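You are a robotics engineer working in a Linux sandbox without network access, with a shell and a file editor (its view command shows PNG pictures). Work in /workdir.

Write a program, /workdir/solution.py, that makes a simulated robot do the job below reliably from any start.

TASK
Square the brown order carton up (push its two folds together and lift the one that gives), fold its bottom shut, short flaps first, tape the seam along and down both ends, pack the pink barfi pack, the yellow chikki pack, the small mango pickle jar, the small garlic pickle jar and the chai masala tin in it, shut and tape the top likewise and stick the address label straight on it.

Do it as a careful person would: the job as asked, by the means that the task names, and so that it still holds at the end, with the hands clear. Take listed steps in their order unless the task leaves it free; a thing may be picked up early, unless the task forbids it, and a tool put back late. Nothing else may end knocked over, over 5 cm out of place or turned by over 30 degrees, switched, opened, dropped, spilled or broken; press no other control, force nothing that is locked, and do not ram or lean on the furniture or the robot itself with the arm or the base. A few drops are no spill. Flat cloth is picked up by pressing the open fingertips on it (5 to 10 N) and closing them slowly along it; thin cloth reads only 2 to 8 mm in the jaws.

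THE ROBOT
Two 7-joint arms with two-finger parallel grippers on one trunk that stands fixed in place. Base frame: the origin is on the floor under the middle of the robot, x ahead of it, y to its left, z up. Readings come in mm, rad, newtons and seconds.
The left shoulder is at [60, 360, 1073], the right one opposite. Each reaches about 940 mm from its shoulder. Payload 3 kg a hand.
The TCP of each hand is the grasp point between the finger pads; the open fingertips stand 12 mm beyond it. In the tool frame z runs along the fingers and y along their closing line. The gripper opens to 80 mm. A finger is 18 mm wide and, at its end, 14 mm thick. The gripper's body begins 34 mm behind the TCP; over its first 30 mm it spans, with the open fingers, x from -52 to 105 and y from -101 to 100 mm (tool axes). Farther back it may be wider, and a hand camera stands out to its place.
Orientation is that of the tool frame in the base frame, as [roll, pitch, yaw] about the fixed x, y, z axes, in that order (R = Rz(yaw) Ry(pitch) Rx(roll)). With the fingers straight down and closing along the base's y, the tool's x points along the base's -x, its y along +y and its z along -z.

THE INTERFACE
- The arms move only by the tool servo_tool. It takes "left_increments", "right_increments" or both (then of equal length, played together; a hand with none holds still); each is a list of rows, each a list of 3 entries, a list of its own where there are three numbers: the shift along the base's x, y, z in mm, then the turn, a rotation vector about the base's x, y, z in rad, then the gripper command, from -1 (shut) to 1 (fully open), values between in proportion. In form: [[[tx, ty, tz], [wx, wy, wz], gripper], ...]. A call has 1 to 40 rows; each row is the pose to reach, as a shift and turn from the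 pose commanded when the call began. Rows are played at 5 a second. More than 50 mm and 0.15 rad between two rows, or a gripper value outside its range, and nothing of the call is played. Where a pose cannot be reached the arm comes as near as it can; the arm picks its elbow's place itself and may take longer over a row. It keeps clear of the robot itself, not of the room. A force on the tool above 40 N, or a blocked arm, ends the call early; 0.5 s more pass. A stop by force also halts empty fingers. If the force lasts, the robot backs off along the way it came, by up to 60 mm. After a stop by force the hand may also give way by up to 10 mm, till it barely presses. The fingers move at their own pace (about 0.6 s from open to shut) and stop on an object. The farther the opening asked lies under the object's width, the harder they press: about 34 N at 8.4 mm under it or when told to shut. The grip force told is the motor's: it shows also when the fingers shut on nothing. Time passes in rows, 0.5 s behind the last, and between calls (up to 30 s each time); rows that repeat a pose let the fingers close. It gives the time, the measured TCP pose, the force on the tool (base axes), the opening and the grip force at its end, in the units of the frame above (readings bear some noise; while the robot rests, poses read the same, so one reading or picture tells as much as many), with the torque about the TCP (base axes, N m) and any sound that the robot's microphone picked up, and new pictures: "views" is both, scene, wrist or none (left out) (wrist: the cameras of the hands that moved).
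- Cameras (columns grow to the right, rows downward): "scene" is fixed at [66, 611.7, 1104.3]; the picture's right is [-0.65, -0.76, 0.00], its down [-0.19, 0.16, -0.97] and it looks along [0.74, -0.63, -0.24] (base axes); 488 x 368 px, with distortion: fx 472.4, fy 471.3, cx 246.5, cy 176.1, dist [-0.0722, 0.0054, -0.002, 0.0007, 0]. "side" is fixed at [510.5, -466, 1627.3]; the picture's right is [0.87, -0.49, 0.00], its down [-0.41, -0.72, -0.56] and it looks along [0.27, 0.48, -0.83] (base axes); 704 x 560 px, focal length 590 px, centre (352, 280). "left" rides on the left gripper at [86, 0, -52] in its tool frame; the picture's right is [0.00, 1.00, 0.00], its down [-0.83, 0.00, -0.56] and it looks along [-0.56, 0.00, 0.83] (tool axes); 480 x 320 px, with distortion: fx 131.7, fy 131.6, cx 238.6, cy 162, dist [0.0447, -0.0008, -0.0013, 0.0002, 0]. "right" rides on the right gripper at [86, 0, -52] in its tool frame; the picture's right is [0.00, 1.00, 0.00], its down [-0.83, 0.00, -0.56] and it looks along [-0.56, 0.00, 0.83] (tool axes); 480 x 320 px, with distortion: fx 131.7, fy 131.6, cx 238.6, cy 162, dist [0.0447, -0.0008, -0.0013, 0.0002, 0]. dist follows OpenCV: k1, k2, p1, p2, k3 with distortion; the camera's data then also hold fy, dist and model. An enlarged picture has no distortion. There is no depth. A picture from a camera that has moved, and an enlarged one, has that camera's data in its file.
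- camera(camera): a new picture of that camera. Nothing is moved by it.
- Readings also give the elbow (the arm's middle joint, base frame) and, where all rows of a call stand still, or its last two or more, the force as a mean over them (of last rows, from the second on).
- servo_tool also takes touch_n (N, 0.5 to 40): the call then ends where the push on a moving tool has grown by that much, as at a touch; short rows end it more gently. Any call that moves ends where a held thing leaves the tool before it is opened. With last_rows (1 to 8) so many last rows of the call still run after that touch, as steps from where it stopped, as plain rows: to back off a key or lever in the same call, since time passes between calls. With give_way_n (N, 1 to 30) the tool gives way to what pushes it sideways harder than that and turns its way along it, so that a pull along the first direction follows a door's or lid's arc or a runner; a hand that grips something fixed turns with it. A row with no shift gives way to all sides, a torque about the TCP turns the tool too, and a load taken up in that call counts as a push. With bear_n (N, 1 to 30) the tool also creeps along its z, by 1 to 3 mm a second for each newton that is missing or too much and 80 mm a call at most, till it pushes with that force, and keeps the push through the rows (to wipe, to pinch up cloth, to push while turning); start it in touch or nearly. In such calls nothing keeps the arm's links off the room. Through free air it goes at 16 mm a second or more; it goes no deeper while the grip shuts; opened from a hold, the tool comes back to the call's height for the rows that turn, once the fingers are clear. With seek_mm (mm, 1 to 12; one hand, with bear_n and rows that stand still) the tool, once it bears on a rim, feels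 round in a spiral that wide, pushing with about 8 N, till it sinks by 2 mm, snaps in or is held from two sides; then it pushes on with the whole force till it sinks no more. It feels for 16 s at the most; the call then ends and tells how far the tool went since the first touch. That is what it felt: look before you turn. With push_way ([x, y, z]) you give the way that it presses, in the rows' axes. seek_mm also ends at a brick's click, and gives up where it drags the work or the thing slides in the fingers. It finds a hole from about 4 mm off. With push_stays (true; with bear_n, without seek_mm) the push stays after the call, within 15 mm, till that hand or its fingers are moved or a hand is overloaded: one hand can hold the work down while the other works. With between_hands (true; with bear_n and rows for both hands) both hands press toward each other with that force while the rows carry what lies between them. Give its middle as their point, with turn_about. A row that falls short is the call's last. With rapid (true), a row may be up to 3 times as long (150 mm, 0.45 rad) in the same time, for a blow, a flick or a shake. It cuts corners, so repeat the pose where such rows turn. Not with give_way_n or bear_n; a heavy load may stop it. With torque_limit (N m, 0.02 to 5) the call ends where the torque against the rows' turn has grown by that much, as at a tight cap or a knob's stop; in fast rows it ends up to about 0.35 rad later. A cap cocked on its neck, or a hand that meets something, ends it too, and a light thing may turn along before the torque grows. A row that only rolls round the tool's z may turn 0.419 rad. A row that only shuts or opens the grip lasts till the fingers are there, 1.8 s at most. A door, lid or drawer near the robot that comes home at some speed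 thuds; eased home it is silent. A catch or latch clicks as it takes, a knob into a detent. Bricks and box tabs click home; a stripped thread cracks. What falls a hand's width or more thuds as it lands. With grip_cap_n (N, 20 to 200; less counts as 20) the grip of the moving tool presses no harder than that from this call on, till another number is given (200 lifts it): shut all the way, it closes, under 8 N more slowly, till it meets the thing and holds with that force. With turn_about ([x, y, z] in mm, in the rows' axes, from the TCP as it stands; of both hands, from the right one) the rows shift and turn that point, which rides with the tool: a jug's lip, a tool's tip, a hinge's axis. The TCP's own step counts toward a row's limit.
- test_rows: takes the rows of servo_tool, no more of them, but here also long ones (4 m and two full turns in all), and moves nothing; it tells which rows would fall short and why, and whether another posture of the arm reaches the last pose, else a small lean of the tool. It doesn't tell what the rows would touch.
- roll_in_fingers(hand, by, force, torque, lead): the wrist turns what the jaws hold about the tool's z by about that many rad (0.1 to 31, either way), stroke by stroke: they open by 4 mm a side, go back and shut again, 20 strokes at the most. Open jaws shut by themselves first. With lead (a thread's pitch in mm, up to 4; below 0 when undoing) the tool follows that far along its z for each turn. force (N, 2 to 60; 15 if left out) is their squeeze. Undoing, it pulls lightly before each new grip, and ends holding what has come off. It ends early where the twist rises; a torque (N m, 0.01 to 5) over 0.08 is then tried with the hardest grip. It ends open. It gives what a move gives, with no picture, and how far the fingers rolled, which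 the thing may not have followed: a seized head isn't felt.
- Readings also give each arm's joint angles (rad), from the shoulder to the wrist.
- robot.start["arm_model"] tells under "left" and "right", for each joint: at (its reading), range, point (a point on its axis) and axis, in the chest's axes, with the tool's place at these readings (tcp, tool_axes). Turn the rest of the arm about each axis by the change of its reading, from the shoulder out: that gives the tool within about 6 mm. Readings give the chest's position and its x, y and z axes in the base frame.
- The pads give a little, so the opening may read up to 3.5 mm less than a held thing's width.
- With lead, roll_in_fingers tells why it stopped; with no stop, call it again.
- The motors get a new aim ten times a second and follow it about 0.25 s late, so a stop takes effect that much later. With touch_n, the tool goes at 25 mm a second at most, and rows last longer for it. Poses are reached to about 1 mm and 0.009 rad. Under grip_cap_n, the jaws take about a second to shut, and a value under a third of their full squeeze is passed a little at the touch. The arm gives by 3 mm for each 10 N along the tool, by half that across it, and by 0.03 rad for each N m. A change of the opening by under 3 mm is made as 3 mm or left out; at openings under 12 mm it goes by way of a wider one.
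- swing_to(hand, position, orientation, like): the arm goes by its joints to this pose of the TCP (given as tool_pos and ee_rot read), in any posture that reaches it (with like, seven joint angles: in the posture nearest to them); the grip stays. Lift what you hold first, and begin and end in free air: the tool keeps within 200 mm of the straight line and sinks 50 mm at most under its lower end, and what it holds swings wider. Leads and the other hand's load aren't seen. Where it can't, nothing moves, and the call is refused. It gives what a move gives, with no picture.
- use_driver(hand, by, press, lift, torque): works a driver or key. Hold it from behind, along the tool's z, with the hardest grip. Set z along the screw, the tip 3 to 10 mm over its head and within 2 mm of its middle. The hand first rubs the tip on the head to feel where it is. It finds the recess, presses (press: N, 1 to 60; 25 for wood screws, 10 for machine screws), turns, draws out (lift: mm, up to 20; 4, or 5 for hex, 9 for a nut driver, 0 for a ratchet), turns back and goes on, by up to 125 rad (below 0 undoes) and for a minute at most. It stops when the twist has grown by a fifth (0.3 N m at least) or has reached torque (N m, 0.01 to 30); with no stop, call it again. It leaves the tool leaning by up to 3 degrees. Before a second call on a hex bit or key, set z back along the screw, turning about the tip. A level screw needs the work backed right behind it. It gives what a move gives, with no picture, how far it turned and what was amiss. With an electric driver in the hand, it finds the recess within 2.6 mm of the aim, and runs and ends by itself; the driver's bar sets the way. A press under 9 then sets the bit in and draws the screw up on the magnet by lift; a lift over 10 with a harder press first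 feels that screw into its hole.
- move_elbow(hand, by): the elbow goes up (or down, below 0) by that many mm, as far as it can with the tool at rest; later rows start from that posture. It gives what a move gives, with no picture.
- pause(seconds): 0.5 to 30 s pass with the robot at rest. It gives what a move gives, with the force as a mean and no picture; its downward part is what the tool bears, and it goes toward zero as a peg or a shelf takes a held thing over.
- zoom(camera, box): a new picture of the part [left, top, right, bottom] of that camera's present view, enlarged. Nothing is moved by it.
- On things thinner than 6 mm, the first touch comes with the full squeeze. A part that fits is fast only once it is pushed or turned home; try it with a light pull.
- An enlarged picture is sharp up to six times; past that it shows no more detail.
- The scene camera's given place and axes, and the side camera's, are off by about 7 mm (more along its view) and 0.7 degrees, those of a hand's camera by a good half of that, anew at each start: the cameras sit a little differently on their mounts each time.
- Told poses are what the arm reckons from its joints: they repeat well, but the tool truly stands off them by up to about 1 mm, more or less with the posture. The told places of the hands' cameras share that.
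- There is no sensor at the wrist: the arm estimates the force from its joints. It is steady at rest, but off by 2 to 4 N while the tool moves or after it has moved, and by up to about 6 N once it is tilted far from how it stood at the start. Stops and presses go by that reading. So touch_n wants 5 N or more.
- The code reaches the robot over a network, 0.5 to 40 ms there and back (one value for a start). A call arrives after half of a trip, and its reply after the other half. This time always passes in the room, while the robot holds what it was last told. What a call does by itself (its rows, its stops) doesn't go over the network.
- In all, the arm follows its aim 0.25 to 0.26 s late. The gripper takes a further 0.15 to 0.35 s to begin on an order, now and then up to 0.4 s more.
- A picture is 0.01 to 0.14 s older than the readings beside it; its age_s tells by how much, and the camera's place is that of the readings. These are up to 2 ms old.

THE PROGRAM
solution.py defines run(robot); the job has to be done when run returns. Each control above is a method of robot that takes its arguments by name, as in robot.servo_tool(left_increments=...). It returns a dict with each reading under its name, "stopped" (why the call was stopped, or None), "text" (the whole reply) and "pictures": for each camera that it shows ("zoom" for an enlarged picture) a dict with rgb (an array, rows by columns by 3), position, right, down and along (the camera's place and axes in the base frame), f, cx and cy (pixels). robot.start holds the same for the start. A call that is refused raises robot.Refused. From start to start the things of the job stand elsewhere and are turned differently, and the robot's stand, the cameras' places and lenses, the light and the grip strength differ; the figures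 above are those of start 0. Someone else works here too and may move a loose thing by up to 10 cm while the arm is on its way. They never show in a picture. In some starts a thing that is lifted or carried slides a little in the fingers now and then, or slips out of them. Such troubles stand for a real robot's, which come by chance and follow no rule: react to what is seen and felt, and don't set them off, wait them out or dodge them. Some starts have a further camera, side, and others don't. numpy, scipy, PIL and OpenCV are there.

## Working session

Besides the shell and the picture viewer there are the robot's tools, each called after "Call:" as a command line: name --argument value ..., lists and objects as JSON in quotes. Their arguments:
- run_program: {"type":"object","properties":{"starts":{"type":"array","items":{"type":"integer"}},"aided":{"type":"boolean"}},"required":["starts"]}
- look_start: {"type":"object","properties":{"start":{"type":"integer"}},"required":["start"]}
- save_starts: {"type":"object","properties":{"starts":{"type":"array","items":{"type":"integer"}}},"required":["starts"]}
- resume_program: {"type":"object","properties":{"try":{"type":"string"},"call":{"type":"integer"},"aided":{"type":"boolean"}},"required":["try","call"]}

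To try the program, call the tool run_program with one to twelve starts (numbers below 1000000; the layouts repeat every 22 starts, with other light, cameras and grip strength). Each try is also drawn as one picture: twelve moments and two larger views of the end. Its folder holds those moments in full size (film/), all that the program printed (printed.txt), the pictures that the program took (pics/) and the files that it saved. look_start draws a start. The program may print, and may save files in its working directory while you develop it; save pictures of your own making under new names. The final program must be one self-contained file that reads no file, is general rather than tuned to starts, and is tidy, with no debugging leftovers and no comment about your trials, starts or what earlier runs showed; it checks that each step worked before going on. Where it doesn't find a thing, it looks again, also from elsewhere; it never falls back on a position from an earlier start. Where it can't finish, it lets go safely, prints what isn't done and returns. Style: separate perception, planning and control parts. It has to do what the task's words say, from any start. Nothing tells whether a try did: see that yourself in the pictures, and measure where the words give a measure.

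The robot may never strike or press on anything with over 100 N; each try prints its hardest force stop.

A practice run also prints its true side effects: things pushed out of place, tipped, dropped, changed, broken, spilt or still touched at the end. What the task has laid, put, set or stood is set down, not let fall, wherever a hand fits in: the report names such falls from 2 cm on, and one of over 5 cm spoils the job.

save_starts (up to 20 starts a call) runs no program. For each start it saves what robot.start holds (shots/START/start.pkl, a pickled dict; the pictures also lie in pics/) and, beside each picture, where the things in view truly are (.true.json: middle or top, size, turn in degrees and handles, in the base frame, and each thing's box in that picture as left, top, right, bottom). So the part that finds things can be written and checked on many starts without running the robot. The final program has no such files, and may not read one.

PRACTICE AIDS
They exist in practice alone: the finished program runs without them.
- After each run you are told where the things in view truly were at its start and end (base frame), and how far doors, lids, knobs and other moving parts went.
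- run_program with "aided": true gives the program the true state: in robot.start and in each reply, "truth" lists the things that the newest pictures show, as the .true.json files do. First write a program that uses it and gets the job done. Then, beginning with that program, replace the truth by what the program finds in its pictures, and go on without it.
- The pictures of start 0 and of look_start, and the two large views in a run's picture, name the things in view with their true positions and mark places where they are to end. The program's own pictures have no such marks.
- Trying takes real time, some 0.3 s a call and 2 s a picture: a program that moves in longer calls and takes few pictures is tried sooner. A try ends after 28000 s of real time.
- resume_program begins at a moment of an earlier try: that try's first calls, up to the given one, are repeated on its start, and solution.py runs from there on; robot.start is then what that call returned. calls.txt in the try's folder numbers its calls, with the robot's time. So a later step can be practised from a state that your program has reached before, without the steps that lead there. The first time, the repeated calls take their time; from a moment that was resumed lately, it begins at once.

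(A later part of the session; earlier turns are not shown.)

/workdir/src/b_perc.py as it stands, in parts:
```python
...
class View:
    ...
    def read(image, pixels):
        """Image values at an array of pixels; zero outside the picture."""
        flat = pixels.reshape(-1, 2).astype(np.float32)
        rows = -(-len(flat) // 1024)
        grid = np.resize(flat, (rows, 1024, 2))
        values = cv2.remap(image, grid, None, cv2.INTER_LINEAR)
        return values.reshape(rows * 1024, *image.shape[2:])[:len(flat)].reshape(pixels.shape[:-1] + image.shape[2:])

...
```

```bash
cd /workdir; cat src/d_plan*; cat dev/lg.py; cat dev/harness.py
```

```text
# ====================================================================== planning
# A station is a dict of poses, by hand, that are to be reached at the same time.

TIPS = (0, 0, 12)                   # the fingertips in the tool frame
LENS = (86, 0, -52)                 # the hand's camera
SNUG = 21                           # so far along the tape gun's handle, a finger lies against its roll
ROLLER = (SNUG - 190, -33, -2)      # the gun's roller when it is held there
DOWN = frame(-Z, -X)                # fingers down, camera toward the robot
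CAMERA_LEFT, CAMERA_RIGHT = rot(Z, -90) @ DOWN, rot(Z, 90) @ DOWN
TABLE_TOP = Place(0, 0, 0)
REST = {"left": TABLE_TOP.pose((520, 300, 340), CAMERA_LEFT), "right": TABLE_TOP.pose((520, -380, 340), CAMERA_RIGHT)}
POSTURE = {hand: vec(0.1 * side, -0.27, 0, 2.33, 0, 1.07, -1.55) for hand, side in SIDE.items()}
LANE = 29.5                         # how far off the seam a hand fits in the carton, camera and all
LABEL_ASIDE = -43                   # the label goes beside the seam
PEEL = 38                           # pitch of the fingers that take the label
HAND_BODY = np.vstack([
    block((-19, 0, 19), np.linspace(-100, 100, 15), (-34, -58, -83, -108)),
    block((-52, -29), (-17, 17), (-44, -80)),
    [(x, y, z) for x, z in ((100, -51), (113, -70), (93, -84), (80, -64)) for y in (-12, 12)],
    drum(0, 0, 45, (-110, -145, -180, -215, -250), 12)])


def hand_points(pose):
    half = (80 if pose.width is None else pose.width) / 2
    fingers = [(x, side * (half + y), z) for side in (-1, 1) for x in (-9, 9)
               for y, z in ((0, 12), (14, 12), (14, -6), (26, -25))]
    return np.vstack([fingers, HAND_BODY]) @ pose.axes.T + pose.point


def footprint(carton, place):
    half = carton.panels().reshape(-1, 3).max(axis=0)
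    return place.world(border(half[0], half[1], 0, 15))


def as_thing(carton, place):
    """The carton at a place as one solid block."""
    corners = carton.panels().reshape(-1, 3)
    half, height = corners.max(axis=0), np.ptp(corners[:, 2])
    return Thing("carton", "card", [block((-half[0], half[0]), (-half[1], half[1]), (0, height))], place)


def clearance(points, things):
    """Least distance from points to the things, each part of which counts as a solid column."""
    points, least = points[points[:, 2] < TABLE + 300], 100.0
    for thing in things if len(points) else ():
        local = thing.place.local(points)
        for part in thing.shape:
            low, high = part.min(axis=0), part.max(axis=0)
            away, half = np.abs(local - (low + high) / 2)[:, :2], (high - low)[:2] / 2
            if len(part) > 8:
                beside = np.linalg.norm(away, axis=1) - half[0]
            else:
                beside = (away - half).max(axis=1)
            least = min(least, np.maximum(beside, local[:, 2] - high[2]).min())
    return least


def reach_to_spare(hand, pose):
    """How much farther the arm could stretch."""
    fingers = pose.axes[:, 2]
    wrist = pose.point - 207 * fingers - vec(60, 360 * SIDE[hand], 1073)
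    return 700 - np.linalg.norm(wrist - 88 * unit(wrist - fingers * (wrist @ fingers)))


def within_reach(hand, pose, spare=20):
    """The pose, drawn back toward the robot as far as the arm needs."""
    while reach_to_spare(hand, pose) < spare:
        pose = pose.shifted(-5 * X)
    return pose


def over(hand, pose, height, share=1):
    """The pose raised by a share of the way to a height, and drawn back if the arm needs that."""
    rise = share * (height - pose.point[2])
    return within_reach(hand, pose.raised(rise), 5) if rise > 0 else pose


def room(stations, things):
    """The least that is to spare at these stations, in reach or to the things."""
    poses = [entry for station in stations for entry in station.items()]
    return min(min(reach_to_spare(*entry) for entry in poses) + 5,
               clearance(np.vstack([hand_points(pose) for _, pose in poses]), things))


def choose(options, room_of, enough=10):
    """The first option that has room enough, else the one with the most."""
    best, most = None, -np.inf
    for option in options:
        spare = room_of(option)
        if spare >= enough:
            return option
        if spare > most:
            best, most = option, spare
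    if most < 0:
        raise Trouble("there is no room for the hands")
    return best


def places(xs, ys, yaws, near):
    """A grid of places, those nearest to a given one first."""
    return sorted((Place(*values) for values in block(xs, ys, yaws)), key=near.off)


def looking(target, heading, back, height):
    """The pose from which the camera sees a target along a heading, from so far back and so high over it."""
    place = Place(target[0], target[1], heading)
    pitch = np.degrees(np.arctan2(back, height)) - 17
    return place.pose((-back, 0, target[2] - TABLE + height), rot(Y, -pitch) @ DOWN, about=LENS)


def survey_stations(higher):
    """Views of the whole table from both hands."""
    spots = (((600, 280, 320, 0), (600, -60, 290, 0)), ((690, 300, 320, -90), (700, -60, 220, 170)),
             ((680, 120, 260, -90), (690, -230, 260, 90)), ((700, -20, 220, -180), (650, -400, 310, 0)),
             ((600, 0, 290, 0), (790, -330, 310, 0)))
    return [{hand: TABLE_TOP.pose(spot[:3], rot(Z, spot[3]) @ DOWN).raised(higher) for hand, spot in zip(HANDS, pair)}
            for pair in spots]


def carton_views(carton):
    """Stations from which both hands see the carton: the usual one, then others."""
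    top = np.vstack(carton.parts())[:, 2].max()
    middle = vec(*carton.place.xy, (TABLE + top) / 2)
    height = max(top + 200, TABLE + 330) - middle[2]
    return [{hand: within_reach(hand, looking(middle, heading + turn, 230, height + lift))
             for hand, heading in zip(HANDS, (-76, 99))} for turn, lift in ((0, 0), (25, 40), (-15, 80))]


def thing_views(thing, missed):
    """Poses from which a hand sees a thing; they are higher and from other sides after each time that it was missed."""
    corners = np.vstack(thing.parts())
    top = vec(*(corners.min(axis=0) + corners.max(axis=0))[:2] / 2, corners[:, 2].max())
    sights = {"tape gun": ((0, 120, 220), (70, 90, 220)), "address label": ((0, 160, 170), (50, 140, 190))}.get(
        thing.name, ((180, 0, 200), (0, 110, 170), (-90, 110, 170))[:1 + 2 * bool(missed)])
    return [looking(top, heading, back, height + 45 * missed) for heading, back, height in sights]


def folds_pushed(base, angle, gap=0):
    """Both hands at the folds of the lying carton, whose lower wall is at base, with its walls at that angle."""
    def ease(angles, values):
        return np.interp(angle, angles, values)

    press = ease((2, 10, 20, 35, 90), (14, 11, 5, 1.5, 1)) - gap
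    heave = ease((12, 30, 65, 80), (0, 1.8, 1.8, 0))
    fold = HALF_LONG * Y + rot(X, -heave) @ vec(0, -2 * (HALF_LONG + HALF_WIDE * cosd(angle)) - BOARD * sind(angle),
                                                BOARD + 2 * HALF_WIDE * sind(angle))
    lean = ease((40, 65), (0, 14))
    axes = rot(X, -lean) @ CAMERA_LEFT
    tip, stub = axes @ vec(-9, 0, 12), axes @ vec(-52, 0, -44)
    height = 2 + 18 * sind(lean) - tip[2] + ease((72, 85), (0, 6))
    slant = angle + heave
    aside = max(ease((2, 45), (-1.5, 2.5)) - tip[1],
                (BOARD - (height + stub[2] - BOARD) * cosd(slant)) / sind(slant) - stub[1])
    return {"left": base.pose((0, HALF_LONG + aside - press, height), axes, 48),
            "right": base.pose(fold + vec(0, press - 9, ease((2, 30), (4.5, 3))), CAMERA_RIGHT, 48)}


def wall_pushed(base, angle, below):
    """The right hand on the rising end wall of the lying carton, so far below its upper fold."""
    arm = 2 * HALF_WIDE - below
    point = vec(0, 2 - HALF_LONG - arm * cosd(angle) - BOARD * sind(angle), BOARD + arm * sind(angle))
    return base.pose(point, rot(X, 16) @ CAMERA_RIGHT, about=(-9, 0, 12))


def upper_wall_led(base, angle, gap=0):
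    """The left hand pressing on the upper wall of the lying carton, with its walls at that angle."""
    press = np.interp(angle, (90, 115), (7.5, 4)) - gap
    point = vec(0, 50 - 2 * HALF_WIDE * cosd(angle), 2 * BOARD + (2 * HALF_WIDE - press) * sind(angle))
    return base.pose(point, CAMERA_LEFT, 48, TIPS)


def base_of(carton):
    return carton.place.shifted(0, HALF_WIDE * cosd(carton.skew))


def clamp(carton, target, grip, share, gap=0, lift=0):
    """Both hands holding the carton between them, that share through a quarter turn that ends at target.

    The grip point is given from the carton's middle; the top turns away from the robot.
    """
    corners = carton.panels().reshape(-1, 3)
    half = (HALF_LONG if carton.stance is LYING else HALF_WIDE) - 3 + gap
    turn = rot(Y, 90 * share)
    point = turn @ grip + (lift - (corners @ turn.T)[:, 2].min()) * Z
    place = carton.place.toward(target, share)
    return {hand: place.pose(point + side * half * Y, turn @ frame(-side * Y, -X), 40, TIPS) for hand, side in SIDE.items()}


def turn_room(carton, target, grip, things):
    stations = [clamp(carton, target, grip, share, gap, lift)
                for share, gap, lift in ((0, 18, 0), (0, 0, 0), (0.15, 0, 12), (0.3, 0, 12), (0.6, 0, 12), (1, 18, 0))]
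    return room(stations, things)


STAND_GRIP, FLIP_GRIPS = vec(0, 0, 42), (vec(0, 0, -5), vec(-38, 0, 0))


def plan_standing(carton, things):
    """Where to stand the squared carton up."""
    options = places((660, 675, 690), (-110, -95, -80, -65, -50), (0,), Place(690, -65, 0))
    return choose(options, lambda target: turn_room(carton, target, STAND_GRIP, things))


def drag_way(start, target):
    """First along x, then to the side."""
    return [replace(start, x=target.x), target]


def plan_squaring(carton, things, may_drag):
    """Where to square the flat carton up, and how far to slide it to the right on the way."""
    def room_at(place):
        base = base_of(replace(carton, place=place))
        corner, _ = drag_way(carton.place, place)
        swept = [footprint(carton, between) for between in (corner, corner.toward(place, 0.5), place)]
        return min(room([folds_pushed(base, carton.skew, 24), folds_pushed(base, max(40, carton.skew))], things),
                   clearance(np.vstack(swept), [thing for thing in things if thing.colour != "white"]) + 6)

    def room_slid(place, slide):
        base = base_of(replace(carton, place=place)).shifted(0, -slide)
        stations = [folds_pushed(base, angle) for angle in (40, 52, 65, 90)] + [{"left": upper_wall_led(base, 131)}]
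        return min(room(stations, things), turn_room(Carton(base, LYING), Place(680, base.y, 0), STAND_GRIP, things))

    def slides(place):
        return sorted(np.arange(0, 171, 12), key=lambda slide: abs(place.y + HALF_WIDE - slide + 70))[:7]

    def room_in_all(place):
        spare = room_at(place)
        return spare if spare < 0 else min(spare, max(room_slid(place, slide) for slide in slides(place)))

    options = [carton.place]
    if may_drag:
        options += places(np.arange(592, 701, 18), np.arange(-100, -19, 16), (-12, -6, 0), replace(carton.place, yaw=0))
    place = choose(options, room_in_all)
    return place, choose(slides(place), lambda slide: room_slid(place, slide), 14)


def flap_edge(angle, half, slip):
    """Fingertips on the edge of a flap at that angle: how far from the carton's middle, how high over the hinge."""
    arm = FLAP - np.interp(angle, (30, 70), (2.5, 0))
    return (half - arm * sind(angle) + BOARD * (cosd(angle) - 0.5) + np.interp(angle, (60, 90), (0, slip)),
            arm * cosd(angle) + BOARD * sind(angle))


def on_short_flap(carton, side, angle):
    out, up = flap_edge(angle, HALF_LONG, 6) if angle <= 90 else (42, (BOARD + 64 * cosd(angle)) / sind(angle))
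    lean = np.interp(angle, (20, 60), (12, 0)) if side == FAR else 0
    point = vec(out if side == FAR else -out, LANE - 9, carton.rim - BOARD + up)
    return carton.place.pose(point, rot(X, lean) @ CAMERA_RIGHT, 0, (9, 0, 12))


def on_long_flap(carton, side, angle):
    out, up = flap_edge(angle, HALF_WIDE, 12)
    sign, lean, axes = (1, 35, CAMERA_LEFT) if side == LEFT else (-1, 20, CAMERA_RIGHT)
    up += 9 * sind(lean) * np.interp(angle, (0, 60), (0.6, 1))
    return carton.place.pose((0, sign * out, carton.rim + up), rot(X, -sign * lean) @ axes, 80, TIPS)


def pinching(carton, place):
    """The right hand on the upright right long flap of a carton at that place."""
    return place.pose((0, -HALF_WIDE - BOARD / 2, carton.rim + FLAP - 16), rot(Z, 180) @ DOWN)


def taping(carton, x, z, angle):
    """The right hand with the gun's roller at x along the seam and z over it; the gun rises at that angle."""
    return carton.place.pose((x, 0, carton.top + z), frame(Y, vec(cosd(angle), 0, sind(angle))), about=ROLLER)


def tape_ends(carton):
    """How far down the far and the near end the tape goes; the top's keeps off the bottom's."""
    return (-43, -49) if carton.lower else (-52, -54)


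def plan_work_place(upright, things):
    """A place where the carton can be taped and turned over and, if upright, packed."""
    def room_at(place):
        carton = Carton(place, STANDING, lower=90 * upright)
        stations = [{"right": taping(carton, 144, -55, 70)}, {"right": on_short_flap(carton, FAR, 0)}][:1 + upright]
        if upright:
            stations += [{"left": carton.place.pose((35, -LANE, 30), CAMERA_LEFT)}]
            before = Carton(place, ON_END, upper=np.full(4, 90))
        else:
            before = replace(carton, upper=np.full(4, 90))
        return min(room(stations, things), turn_room(before, before.place, FLIP_GRIPS[upright], things),
                   clearance(footprint(carton, place), things) - 15)

    best = Place(670, -62, -20)
    return choose(places(best.x + np.arange(-20, 11, 5), best.y + np.arange(-32, 17, 8), (-24, -20), best), room_at)


def grip_height(thing):
    return max(thing.size[2] - 18, thing.size[2] / 2) + TIPS[2]


def grasping(thing, place, turn, pitch=0, offset=0):
    """The left hand about one of the goods at a place: turned about the vertical, then pitched away from the robot."""
    return place.pose((offset, 0, grip_height(thing)), rot(Y, -pitch) @ rot(Z, turn) @ DOWN, thing.size[1] + 22)


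def plan_grasp(thing, others, pitches):
    """How to take one of the goods, with the first of the pitches that does: place, turn, pitch and offset."""
    if thing.is_round:
        options = [(replace(thing.place, yaw=yaw), turn, pitch, 0) for pitch in pitches
                   for yaw in (0, -30, 30, -60, 60, -90) for turn in ((0,) if pitch else (-180, 0))]
    else:
        options = [(thing.place, turn, pitch, offset) for pitch in pitches
                   for offset in ((0, -15) if pitch else (0,)) for turn in (-180, 0)]

    def room_for(option):
        pose = grasping(thing, *option)
        return min(room([{"left": pose}, {"left": pose.raised(60)}], others), hand_points(pose)[:, 2].min() - TABLE)

    return choose(options, room_for, 8)


def plan_stopover(thing, grasp, others):
    """A free place, nearer to the robot, for a pack that can't be taken from straight above."""
    def room_at(place):
        outline_points = place.world(border(*thing.size[:2] / 2, 0, 6))
        stations = [{"left": grasping(thing, place, *grasp[1:])}, {"left": grasping(thing, place, -180)}]
        return min(room(stations, others), clearance(outline_points, others))

    options = places(np.arange(640, 801, 20), np.arange(220, 401, 20), (0,), replace(thing.place, x=760))
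    return choose(options, room_at, 14)


@dataclass
class Slot:
    """Where one of the goods is set down in the carton; one set down off the middle is pushed to that end."""
    x: float
    side: int                       # 1 left of the seam, -1 right of it
    lean: float = 0

    @property
    def y(self):
        return self.side * (LANE + 52 * (1 - cosd(self.lean)) + 44 * sind(self.lean))

    def pose(self, carton, x, z, width=None, roll=0, inward=0):
        axes = rot(Y, roll) @ rot(X, self.side * self.lean) @ (CAMERA_RIGHT if self.side > 0 else CAMERA_LEFT)
        return carton.place.pose((x, self.y - self.side * inward, z), axes, width)

    def height(self, thing):
        """Of the hand when the thing stands; the short flaps don't cover the middle of the floor."""
        return grip_height(thing) + (2 * BOARD if self.x else BOARD + 1)

    def takes(self, carton, place):
        """Whether a thing at that place in the carton can be gripped as in this slot."""
        x, y, _ = carton.place.local(place.world(0 * Z))
        return abs(x) < 28 and abs(y - self.y) < 14 and abs(wrap(place.yaw - carton.place.yaw - 90, 180)) < 15

    def way_in(self, carton):
        """Down between the flaps, swerving so that neither side of the hand lands on an edge."""
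        swerves = ((250, -6), (155, -6), (135, 4), (100, 0)) if self.lean else ((250, 8), (138, 8), (120, 0))
        return [self.pose(carton, 0, z, inward=inward) for z, inward in swerves]


def plan_packing(goods):
    """The goods in order, each with its slot: two jars at the near end, the barfi at the far one, the rest between."""
    jars = sorted((thing for thing in goods if thing.is_round), key=lambda thing: -thing.place.x)
    packs = sorted((thing for thing in goods if not thing.is_round), key=lambda thing: -thing.size[0])
    return list(zip(jars[:2] + packs + jars[2:],
                    (Slot(-17, -1), Slot(-17, 1), Slot(17, 1), Slot(0, 1), Slot(0, -1, 20))))


def gun_grasp(gun, along=SNUG, width=52):
    return gun.place.pose((along, 0, 27), DOWN, width)


def label_held(place, point, pitch, width=None):
    """The right hand with its fingers one above the other and their tips at a point."""
    return place.pose(point, frame(vec(cosd(pitch), 0, -sind(pitch)), -Y), width, TIPS)


def label_grasp(label, bend=PEEL, width=0, depth=13):
    """The lower finger so deep under the label's free end, which it has bent up by that angle."""
    end = vec(-19 - 38 * cosd(bend), 0, 76 + 38 * sind(bend))
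    return label_held(label.place, end + rot(Y, PEEL) @ vec(depth, 0, width / 2), PEEL, width)


def plan_labelling(carton, label, things):
    """A place for the shut carton that leaves the way to the label free."""
    way = [label_grasp(label, -10, 28, depth) for depth in (13, -10, -30)]

    def room_at(place):
        return min(clearance(np.vstack([hand_points(pose) for pose in way]), [as_thing(carton, place)]),
                   clearance(footprint(carton, place), things))

    return choose([carton.place] + places((650, 670), np.arange(-60, 101, 20), (-12, 0), carton.place), room_at, 15)
import sys,glob,re
# lg.py RUN [from-pattern] [width]: compact log without plain travel lines
d=sorted(glob.glob('/workdir/runs/*'))[-1] if sys.argv[1]=='-' else sorted(glob.glob(f'/workdir/runs/{sys.argv[1]}*'))[0]
L=open(d+'/log.txt').read().split('\n'); pat=sys.argv[2] if len(sys.argv)>2 else ''; W=int(sys.argv[3]) if len(sys.argv)>3 else 200
i=next((k for k,l in enumerate(L) if re.search(pat,l)),0); end=sys.argv[4] if len(sys.argv)>4 else None
for l in L[i:]:
    if end and re.search(end,l): break
    if re.search(r'travel>lift|look>travel|rest>travel|locate>travel',l) and not re.search('stopped|reach|heard',l): continue
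    l=re.sub(r'\s+',' ',l).replace('[ ','[').replace(' ]',']'); l=re.sub(r' \| pics.*','',l); l=re.sub(r' t\d+ ',' ',l)
    print(l[:W])


# ---- dev harness
import pickle, time as _time, traceback
np.set_printoptions(precision=1, suppress=True, linewidth=250)
_CLS={c.__name__:c for c in (Pose,Place,Carton,Thing,Camera,Slot)}
_CONST={'LYING':LYING,'STANDING':STANDING,'ON_END':ON_END}
def freeze(o,seen):
    for k,v in _CONST.items():
        if o is v: return ('@const',k)
    if type(o).__name__ in _CLS:
        if isinstance(o,Thing):
            if id(o) in seen: return ('@ref',id(o))
            seen.add(id(o))
        return ('@obj',type(o).__name__,id(o),{k:freeze(v,seen) for k,v in o.__dict__.items()})
    if isinstance(o,(list,tuple,set)): return ('@'+type(o).__name__,[freeze(v,seen) for v in o])
    if isinstance(o,dict): return {k:freeze(v,seen) for k,v in o.items()}
    return o
def thaw(o,seen):
    if isinstance(o,dict): return {k:thaw(v,seen) for k,v in o.items()}
    if isinstance(o,tuple):
        if o[0]=='@const': return _CONST[o[1]]
        if o[0]=='@ref': return seen[o[1]]
        if o[0]=='@obj':
            x=object.__new__(_CLS[o[1]]); seen[o[2]]=x; x.__dict__.update(thaw(o[3],seen)); return x
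        return {'@list':list,'@set':set,'@tuple':tuple}[o[0]](thaw(v,seen) for v in o[1])
    return o
def LOG(*a):
    with open('log.txt','a') as f: print(*a,file=f)
def DUMP(name,o):
    with open(name,'ab') as f: pickle.dump(o,f)
class Spy:
    def __init__(s,r): s.r=r; s.n=0; s.start=r.start; s.t=0; s.T={}; s.Refused=r.Refused
    def __getattr__(s,k):
        def call(**kw):
            r=getattr(s.r,k)(**kw); s.n+=1; s.t=r.get('time_s',s.t)
            if k in('camera','zoom'):
                T=r.get('truth') or []; T=T['things'] if isinstance(T,dict) else T
                for p in r['pictures'].values(): p['call']=s.n; p['T']={t['name']:t for t in T}; s.T.update(p['T'])
                return r
            st=[f.name for f in traceback.extract_stack() if f.name not in('call','play','go','<module>','run','attempt','wrapped')][-3:]
            o=f"#{s.n} t{s.t:.0f} {'>'.join(st[-2:])}"
            for h in HANDS:
                if h+'_increments' in kw or k!='servo_tool':
                    o+=f" {h[0]}{np.array(r[h+'_tool_pos'])} F{np.array(r[h+'_force'])} w{r[h+'_width']}"+(f" g{r[h+'_grasp_force']}" if 'grip' in st else '')
                    if h=='right' and 15<r['right_width']<36 and r['right_grasp_force']>10: o+=f" M{r['right_wrist_torque']}"
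            ex=[l for l in r['text'].split('\n') if not l.startswith(('time_s','left_','right_','chest','stops so far')) and 'joints allow' not in l]
            LOG(o,' '.join(ex)[:260]); DUMP('q.pk',(s.n,st,r['left_joint angles'],r['right_joint angles']))
            return r
        return call
_View=View.__init__
def _vi(s,picture,camera): _View(s,picture,camera); s.call=picture.get('call'); s.T=picture.get('T',{})
View.__init__=_vi
def tcarton(T):
    o=[]
    for n,t in T.items():
        n=n.replace('brown order carton','C')
        if n=='C': o.append(f"C{t['centre']}y{t['yaw']}t{t['tilt']}")
        elif n=='C inside': o.append(f"in{t['top']}y{t['yaw']}")
        elif 'now' in t and abs(t['now'])>1.5: o.append(f"{''.join(w[0] if i!=1 else w[:2] for i,w in enumerate(n[2:].split()))}={t['now']:.0f}")
    return ' '.join(o)
def fmt(o):
    if isinstance(o,Place): return f"({o.x:.1f},{o.y:.1f},{o.yaw:.1f})"
    if isinstance(o,Carton): return f"{fmt(o.place)} skew{o.skew:.1f} {np.asarray(o.upper)}"
    if isinstance(o,Thing): return o.name
    if isinstance(o,(tuple,list)): return '['+' '.join(map(fmt,o))+']'
    return str(o)
def watch(name):
    f=globals()[name]
    def wrapped(*a,**k):
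        t0=_time.process_time(); VS=a[0] if isinstance(a[0],list) else [a[0]]; cams=[(v.call,v.camera.mount.copy(),v.camera.cast) for v in VS] if name[:4] in('find','cali') else None
        before=freeze(list(a[1:]),set()); r=f(*a,**k); dt=_time.process_time()-t0
        if cams:
            T={}
            for v in VS: T.update(v.T)
            DUMP('seen.pk',(name,cams,before,freeze(r,set()),T)); tr=''
            if name in('find_carton','calibrate','find_carton_among'): tr=tcarton(T)
            elif isinstance(a[1],Thing): tr=' '.join(f"{t.get('centre')}y{t.get('yaw')}t{t.get('tilt')}" for n,t in T.items() if a[1].name in n)
            LOG(f"  {name} {fmt(a[1]) if isinstance(a[1],Thing) else ''} -> {fmt(r)} | {tr} | pics {[c[0] for c in cams][-4:]} {dt:.1f}s")
        else: LOG(f"  {name} -> {fmt(r)} {dt:.1f}s")
        return r
    globals()[name]=wrapped
for _n in [n for n in list(globals()) if n.startswith(('plan_','find_')) and n!='find_edges']+['calibrate']: watch(_n)
class Stop(BaseException): pass
_run=run; _Job=Job
def run(robot):
    spy=Spy(robot)
    class J(_Job):
        def __init__(s,r):
            _Job.__init__(s,r); s.first=0
            if RESUME:
                spy.n,s.first,d,a=pickle.loads(RESUME); seen={}; s.__dict__.update(thaw(d,seen)); s.arms.__dict__.update(thaw(a,seen))
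        def mark(s,i):
            seen=set(); DUMP('state.pk',(spy.n,i,freeze({k:v for k,v in s.__dict__.items() if k not in('arms','first')},seen),freeze({k:v for k,v in s.arms.__dict__.items() if k not in('robot','reply')},seen)))
        def steps(s):
            if 'experiment' in globals():
                s.arms.aim={h:s.arms.pose(h) for h in HANDS}; s.index=s.first; experiment(s); raise Stop()
            def wrap_(i,name,f):
                def g():
                    if i>=UNTIL: raise Stop()
                    s.index=i; s.mark(i); LOG(f'== {i} {name} #{spy.n} t{spy.t:.0f}')
                    try: f()
                    except Trouble as t:
                        LOG('!!',t)
                        if HALT: print('TROUBLE',name,spy.n,t); raise Stop()
                        raise
                return g
            return [(n,wrap_(i,n,f)) for i,(n,f) in enumerate(_Job.steps(s))][s.first:]
    made=[]
    globals()['Job']=lambda r:(made.append(J(r)),made[0])[1]
    try: _run(spy)
    except Stop:
        if getattr(made[0],'index',0)==UNTIL-1: made[0].mark(UNTIL)
    LOG(f'== end #{spy.n} t{spy.t:.0f}')
def zoom_at(a,p,size=60,cam='scene'):
    v=View(a.robot.camera(camera=cam)['pictures'][cam],Camera()); u=v.project(p)
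    a.robot.zoom(camera=cam,box=[int(u[0]-size),int(u[1]-size),int(u[0]+size),int(u[1]+size)])
```

```bash
cd /workdir/dev; python3 lg.py 086_start1/ "== 6" 190 2>/dev/null | head -5; python3 - <<'E'
import re
for r in ['086_start1','086_start19']:
    L=open(f'/workdir/runs/{r}/log.txt').read().split('\n')
    print('=====',r)
    i=next(k for k,l in enumerate(L) if l.startswith('== 6'))
    n=0
    for l in L[i:]:
        if 'find_carton' in l: continue
        l=re.sub(r'\s+',' ',l)
        print(l[:230]); n+=1
        if n>42: break
E
```

```text
===== 086_start1
== 6 tape the bottom #110 t307
#111 t310 rest>travel r[ 519.5 -380.3 1080.1] F[0.6 1.3 0. ] w79.9 
#112 t312 tape>travel l[ 594.9 -33.4 1021.3] F[ 0.6 -0.9 0.5] w79.9 
#113 t314 tape>hold_down l[595.4 -34. 948.5] F[-1.9 -0.1 10.2] w79.5 
#114 t316 hold_down>bear l[595.4 -34.5 940.3] F[-6.9 2.5 25.7] w79.2 
#115 t319 look>travel r[ 689.6 -190.5 1112. ] F[1.5 1.2 1.8] w79.9 
#117 t323 locate>travel r[ 838.9 -488.7 983.2] F[-0.7 2.3 1. ] w79.9 
#119 t324 travel>lift r[ 838.8 -488.3 990.5] F[-0.6 1.4 0. ] w79.9 
#120 t328 locate>travel r[ 809. -488.5 972.7] F[-2.1 2.5 0.2] w79.9 
 find_thing tape gun -> (815.7,-519.5,18.4) | | pics [118, 121] 0.1s
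#122 t329 travel>lift r[ 810. -488.1 989.1] F[-0.3 1.1 1. ] w79.9 
#123 t332 approach>travel r[ 822.9 -517.6 836.2] F[-0.4 2.4 1. ] w52.2 
 find_thing tape gun -> (815.6,-520.0,18.4) | [854.0, -489.0, 769.0]y18.0t0 | pics [124] 0.0s
#125 t336 take_gun>descend r[ 823.5 -517.5 766.6] F[0.3 1.6 0.5] w52.2 
#126 t338 take_gun>grip r[ 823.2 -517.5 767.1] F[0.5 1.4 0. ] w27.0 g0.0 
#127 t340 tape>take_gun r[ 839.7 -511.6 766.9] F[-0.5 0.5 1.5] w27.0 
#128 t342 seize>grip r[ 840.8 -512.2 766.4] F[0.1 1.7 1.7] w21.8 g43.8 M[-0.21, -0.72, -0.05] 
#129 t346 take_gun>lift r[ 810.9 -511.2 1017.2] F[ 0.5 1.4 -3.6] w21.8 M[-0.42, -0.05, -0.04] 
#130 t348 tape>tape_far_end r[ 809.2 -431.8 1062.6] F[ 2. -0.1 0.6] w0.0 heard: thud stopped in row 7 (right hand): the held thing left the tool; the commanded pose is now the measured one
!! stopped in row 7 (right hand): the held thing left the tool; the commanded pose is now the measured one
#131 t349 let_go>wait l[596. -34.6 940.2] F[-3.2 1. 24.9] w79.5 r[ 809.1 -431.8 1062.9] F[0.9 0. 0.5] w0.0 
#132 t351 let_go>grip l[596. -34.6 940.2] F[-3.1 0.9 24.8] w79.5 g0.1 
#133 t352 _run_code>let_go l[595.2 -34.2 945.2] F[ 1.9 -1.2 5.8] w79.9 
#134 t354 let_go>lift l[ 594.7 -33.3 1046.1] F[ 0. 0.4 -0.7] w79.9 
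#135 t355 travel>lift l[ 594.8 -33.3 1059.9] F[-0.9 -0.2 -0.9] w79.9 
#136 t358 rest>travel l[ 520.5 300.1 1079.6] F[-1.2 -1.1 0.2] w79.9 
#137 t360 let_go>lift r[ 808.7 -431.3 1062.5] F[2.3 1.4 2.7] w0.0 
#138 t364 rest>travel r[ 519.8 -380. 1080. ] F[0. 0.6 0.8] w0.0 
#139 t366 look_afresh>travel l[ 637.5 67.1 1111.7] F[-0.1 -1.3 -0.9] w79.9 r[ 690.3 -190.5 1111.3] F[2.4 2.2 1.1] w0.0 
== 6 tape the bottom #141 t366
#142 t370 rest>travel r[ 519.5 -380.3 1079.6] F[-0.1 1.5 2.2] w0.0 
#143 t372 tape>travel l[ 594.5 -32.3 1021.6] F[-0.5 -0.7 1.1] w79.9 
#144 t375 tape>hold_down l[595.4 -33.3 948.8] F[ 0.6 -0.1 10.4] w79.5 
#145 t377 hold_down>bear l[595.1 -33.4 940.2] F[-5.3 2.7 24.5] w79.2 
#146 t380 look>travel r[ 690.5 -189.7 1111.3] F[1.6 0.6 0.8] w0.0 
#148 t385 locate>travel r[ 834.4 -400.6 982.6] F[0.2 1.7 2.2] w0.0 
#150 t386 travel>lift r[ 834.1 -400.8 989.7] F[0.4 2. 0.1] w0.0 
#151 t389 locate>travel r[ 819.5 -400.4 972.4] F[0.5 2.2 1.9] w0.0 
 find_thing tape gun -> (867.2,-517.6,15.9) | | pics [149, 152] 0.1s
#153 t390 travel>lift r[ 819.9 -400.7 990.1] F[0.3 1.3 0.8] w0.0 
#154 t393 locate>travel r[ 847.1 -486.1 982.5] F[1.3 1.1 1.7] w0.0 
#156 t394 travel>lift r[ 847.2 -485.7 989.8] F[0.9 0.9 0.2] w0.0 
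#157 t397 locate>travel r[ 812.1 -485.4 971.8] F[1.1 0. 1.6] w0.0 
===== 086_start19
== 6 tape the bottom #121 t330
#122 t333 rest>travel r[ 520.2 -380.2 1079.7] F[-0.2 0.4 0. ] w80.0 
#123 t335 tape>travel l[ 595.1 -35. 1021.6] F[ 0. -0.7 2.1] w79.8 
#124 t338 tape>hold_down l[596.1 -35.2 948.4] F[ 0.5 -1.5 10.8] w79.6 
#125 t340 hold_down>bear l[596.1 -35.8 940.9] F[-6.9 1.3 26.1] w79.2 
#126 t343 look>travel r[ 690.6 -193.4 1111.7] F[ 0.1 0.2 -0.9] w80.0 
#128 t348 locate>travel r[ 845.4 -500.6 982.4] F[-0.1 -1.3 -0.1] w80.0 
#130 t348 travel>lift r[ 845.8 -500.4 989.7] F[-1.4 -0.2 1. ] w80.0 
#131 t352 locate>travel r[ 806.4 -500.5 971.8] F[-0.3 0.5 1.6] w80.0 
 find_thing tape gun -> (856.9,-531.8,19.4) | | pics [129, 132] 0.1s
#133 t353 travel>lift r[ 805.9 -500.2 989.9] F[ 0.1 0.2 -0.6] w80.0 
#134 t356 approach>travel r[ 849.5 -528.4 861.5] F[ 0.6 -1.2 0.2] w52.1 right hand out of reach, approached as far as the arm can: row 12 (row 12: the arm is stretched; short by 29.0 mm and 0.0 rad)
!! a pose is out of reach
#135 t357 let_go>wait l[596.4 -36.1 940.9] F[-6.6 -0.1 24.3] w79.2 r[ 849.6 -528.5 861.8] F[ 0.7 -1.4 0.4] w52.1 
#136 t359 let_go>grip l[596.5 -36.1 940.9] F[-6.5 0. 24.2] w79.4 g0.0 
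#137 t360 _run_code>let_go l[596.2 -35.1 946.3] F[ 0.7 -1.3 6.3] w80.0 
#138 t362 let_go>grip r[ 849.8 -528.7 861.5] F[-0.1 -0.3 -0.6] w61.9 g0.1 
#139 t363 _run_code>let_go r[ 849.5 -528.8 876.2] F[-0.3 -0.2 -1.5] w61.9 
#140 t365 let_go>lift l[ 595.3 -34.3 1046.1] F[-0.2 -1.2 -0.1] w79.8 
#141 t366 travel>lift l[ 595. -34.4 1060.7] F[-0.1 -0.8 -0.4] w79.8 
#142 t369 rest>travel l[ 520.3 299.8 1080.5] F[ 0.5 -2. -0.2] w79.8 
#143 t373 let_go>lift r[ 795.1 -528.7 1059.4] F[0.1 2.1 0.1] w61.9 
#144 t375 rest>travel r[ 519.5 -380.2 1079.6] F[-0.7 0.8 -0.3] w61.9 
#145 t378 look_afresh>travel l[ 638.1 64.4 1112.3] F[ 1. -0.5 1.3] w79.8 r[ 690.1 -192. 1111.8] F[ 0.3 1.1 -0.6] w61.9 
== 6 tape the bottom #147 t378
#148 t382 rest>travel r[ 519.6 -379.8 1080.2] F[ 0.3 -0.7 -0.7] w61.9 
#149 t384 tape>travel l[ 595.8 -34.2 1022. ] F[-0.3 -2.3 1.3] w79.8 
#150 t387 tape>hold_down l[596.8 -35. 949. ] F[-1.6 -0.1 9.1] w79.6 
#151 t389 hold_down>bear l[596.5 -35.2 940.9] F[-6.2 1.3 24.8] w79.2 
#152 t391 look>travel r[ 689.8 -193.3 1112.4] F[ 0.1 0.5 -1.3] w61.9 
#154 t396 locate>travel r[ 845.8 -500.6 982.9] F[-0.1 -1.3 -0.3] w61.9 
#156 t397 travel>lift r[ 845.4 -501.2 990.3] F[ 0.2 0.7 -1.2] w61.9 
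#157 t400 locate>travel r[ 805.7 -500.5 972.6] F[-0.1 -0.7 1. ] w61.9 
 find_thing tape gun -> (856.9,-531.6,19.4) | | pics [155, 158] 0.1s
#159 t401 travel>lift r[ 806.2 -500.4 990.8] F[ 0.5 0. -0.7] w61.9 
#160 t404 approach>travel r[ 849.4 -528.9 861.6] F[-1.3 0.7 -2.1] w52.1 right hand out of reach, approached as far as the arm can: row 12 (row 12: the arm is stretched; short by 29.0 mm and 0.0 rad)
!! a pose is out of reach
#161 t405 let_go>wait l[596.7 -35.6 940.9] F[-5.9 0.1 24.3] w79.4 r[ 849.1 -528.7 861.9] F[-1.2 1.3 -1.8] w52.1 
#162 t407 let_go>grip l[596.7 -35.6 940.9] F[-5.9 0.1 24.3] w79.4 g0.1 
#163 t408 _run_code>let_go l[597. -34.9 946.4] F[ 0.9 -3.4 5.8] w80.0 
#164 t410 let_go>grip r[ 849.3 -528.9 861.7] F[-0.1 -0.5 -1.2] w61.9 g0.0 
#165 t411 _run_code>let_go r[ 848.8 -529.4 876.7] F[-0.3 0. -1. ] w61.9 
#166 t414 let_go>lift l[ 595.5 -34.3 1046.3] F[ 0.2 -1.9 -0.8] w79.8 
```

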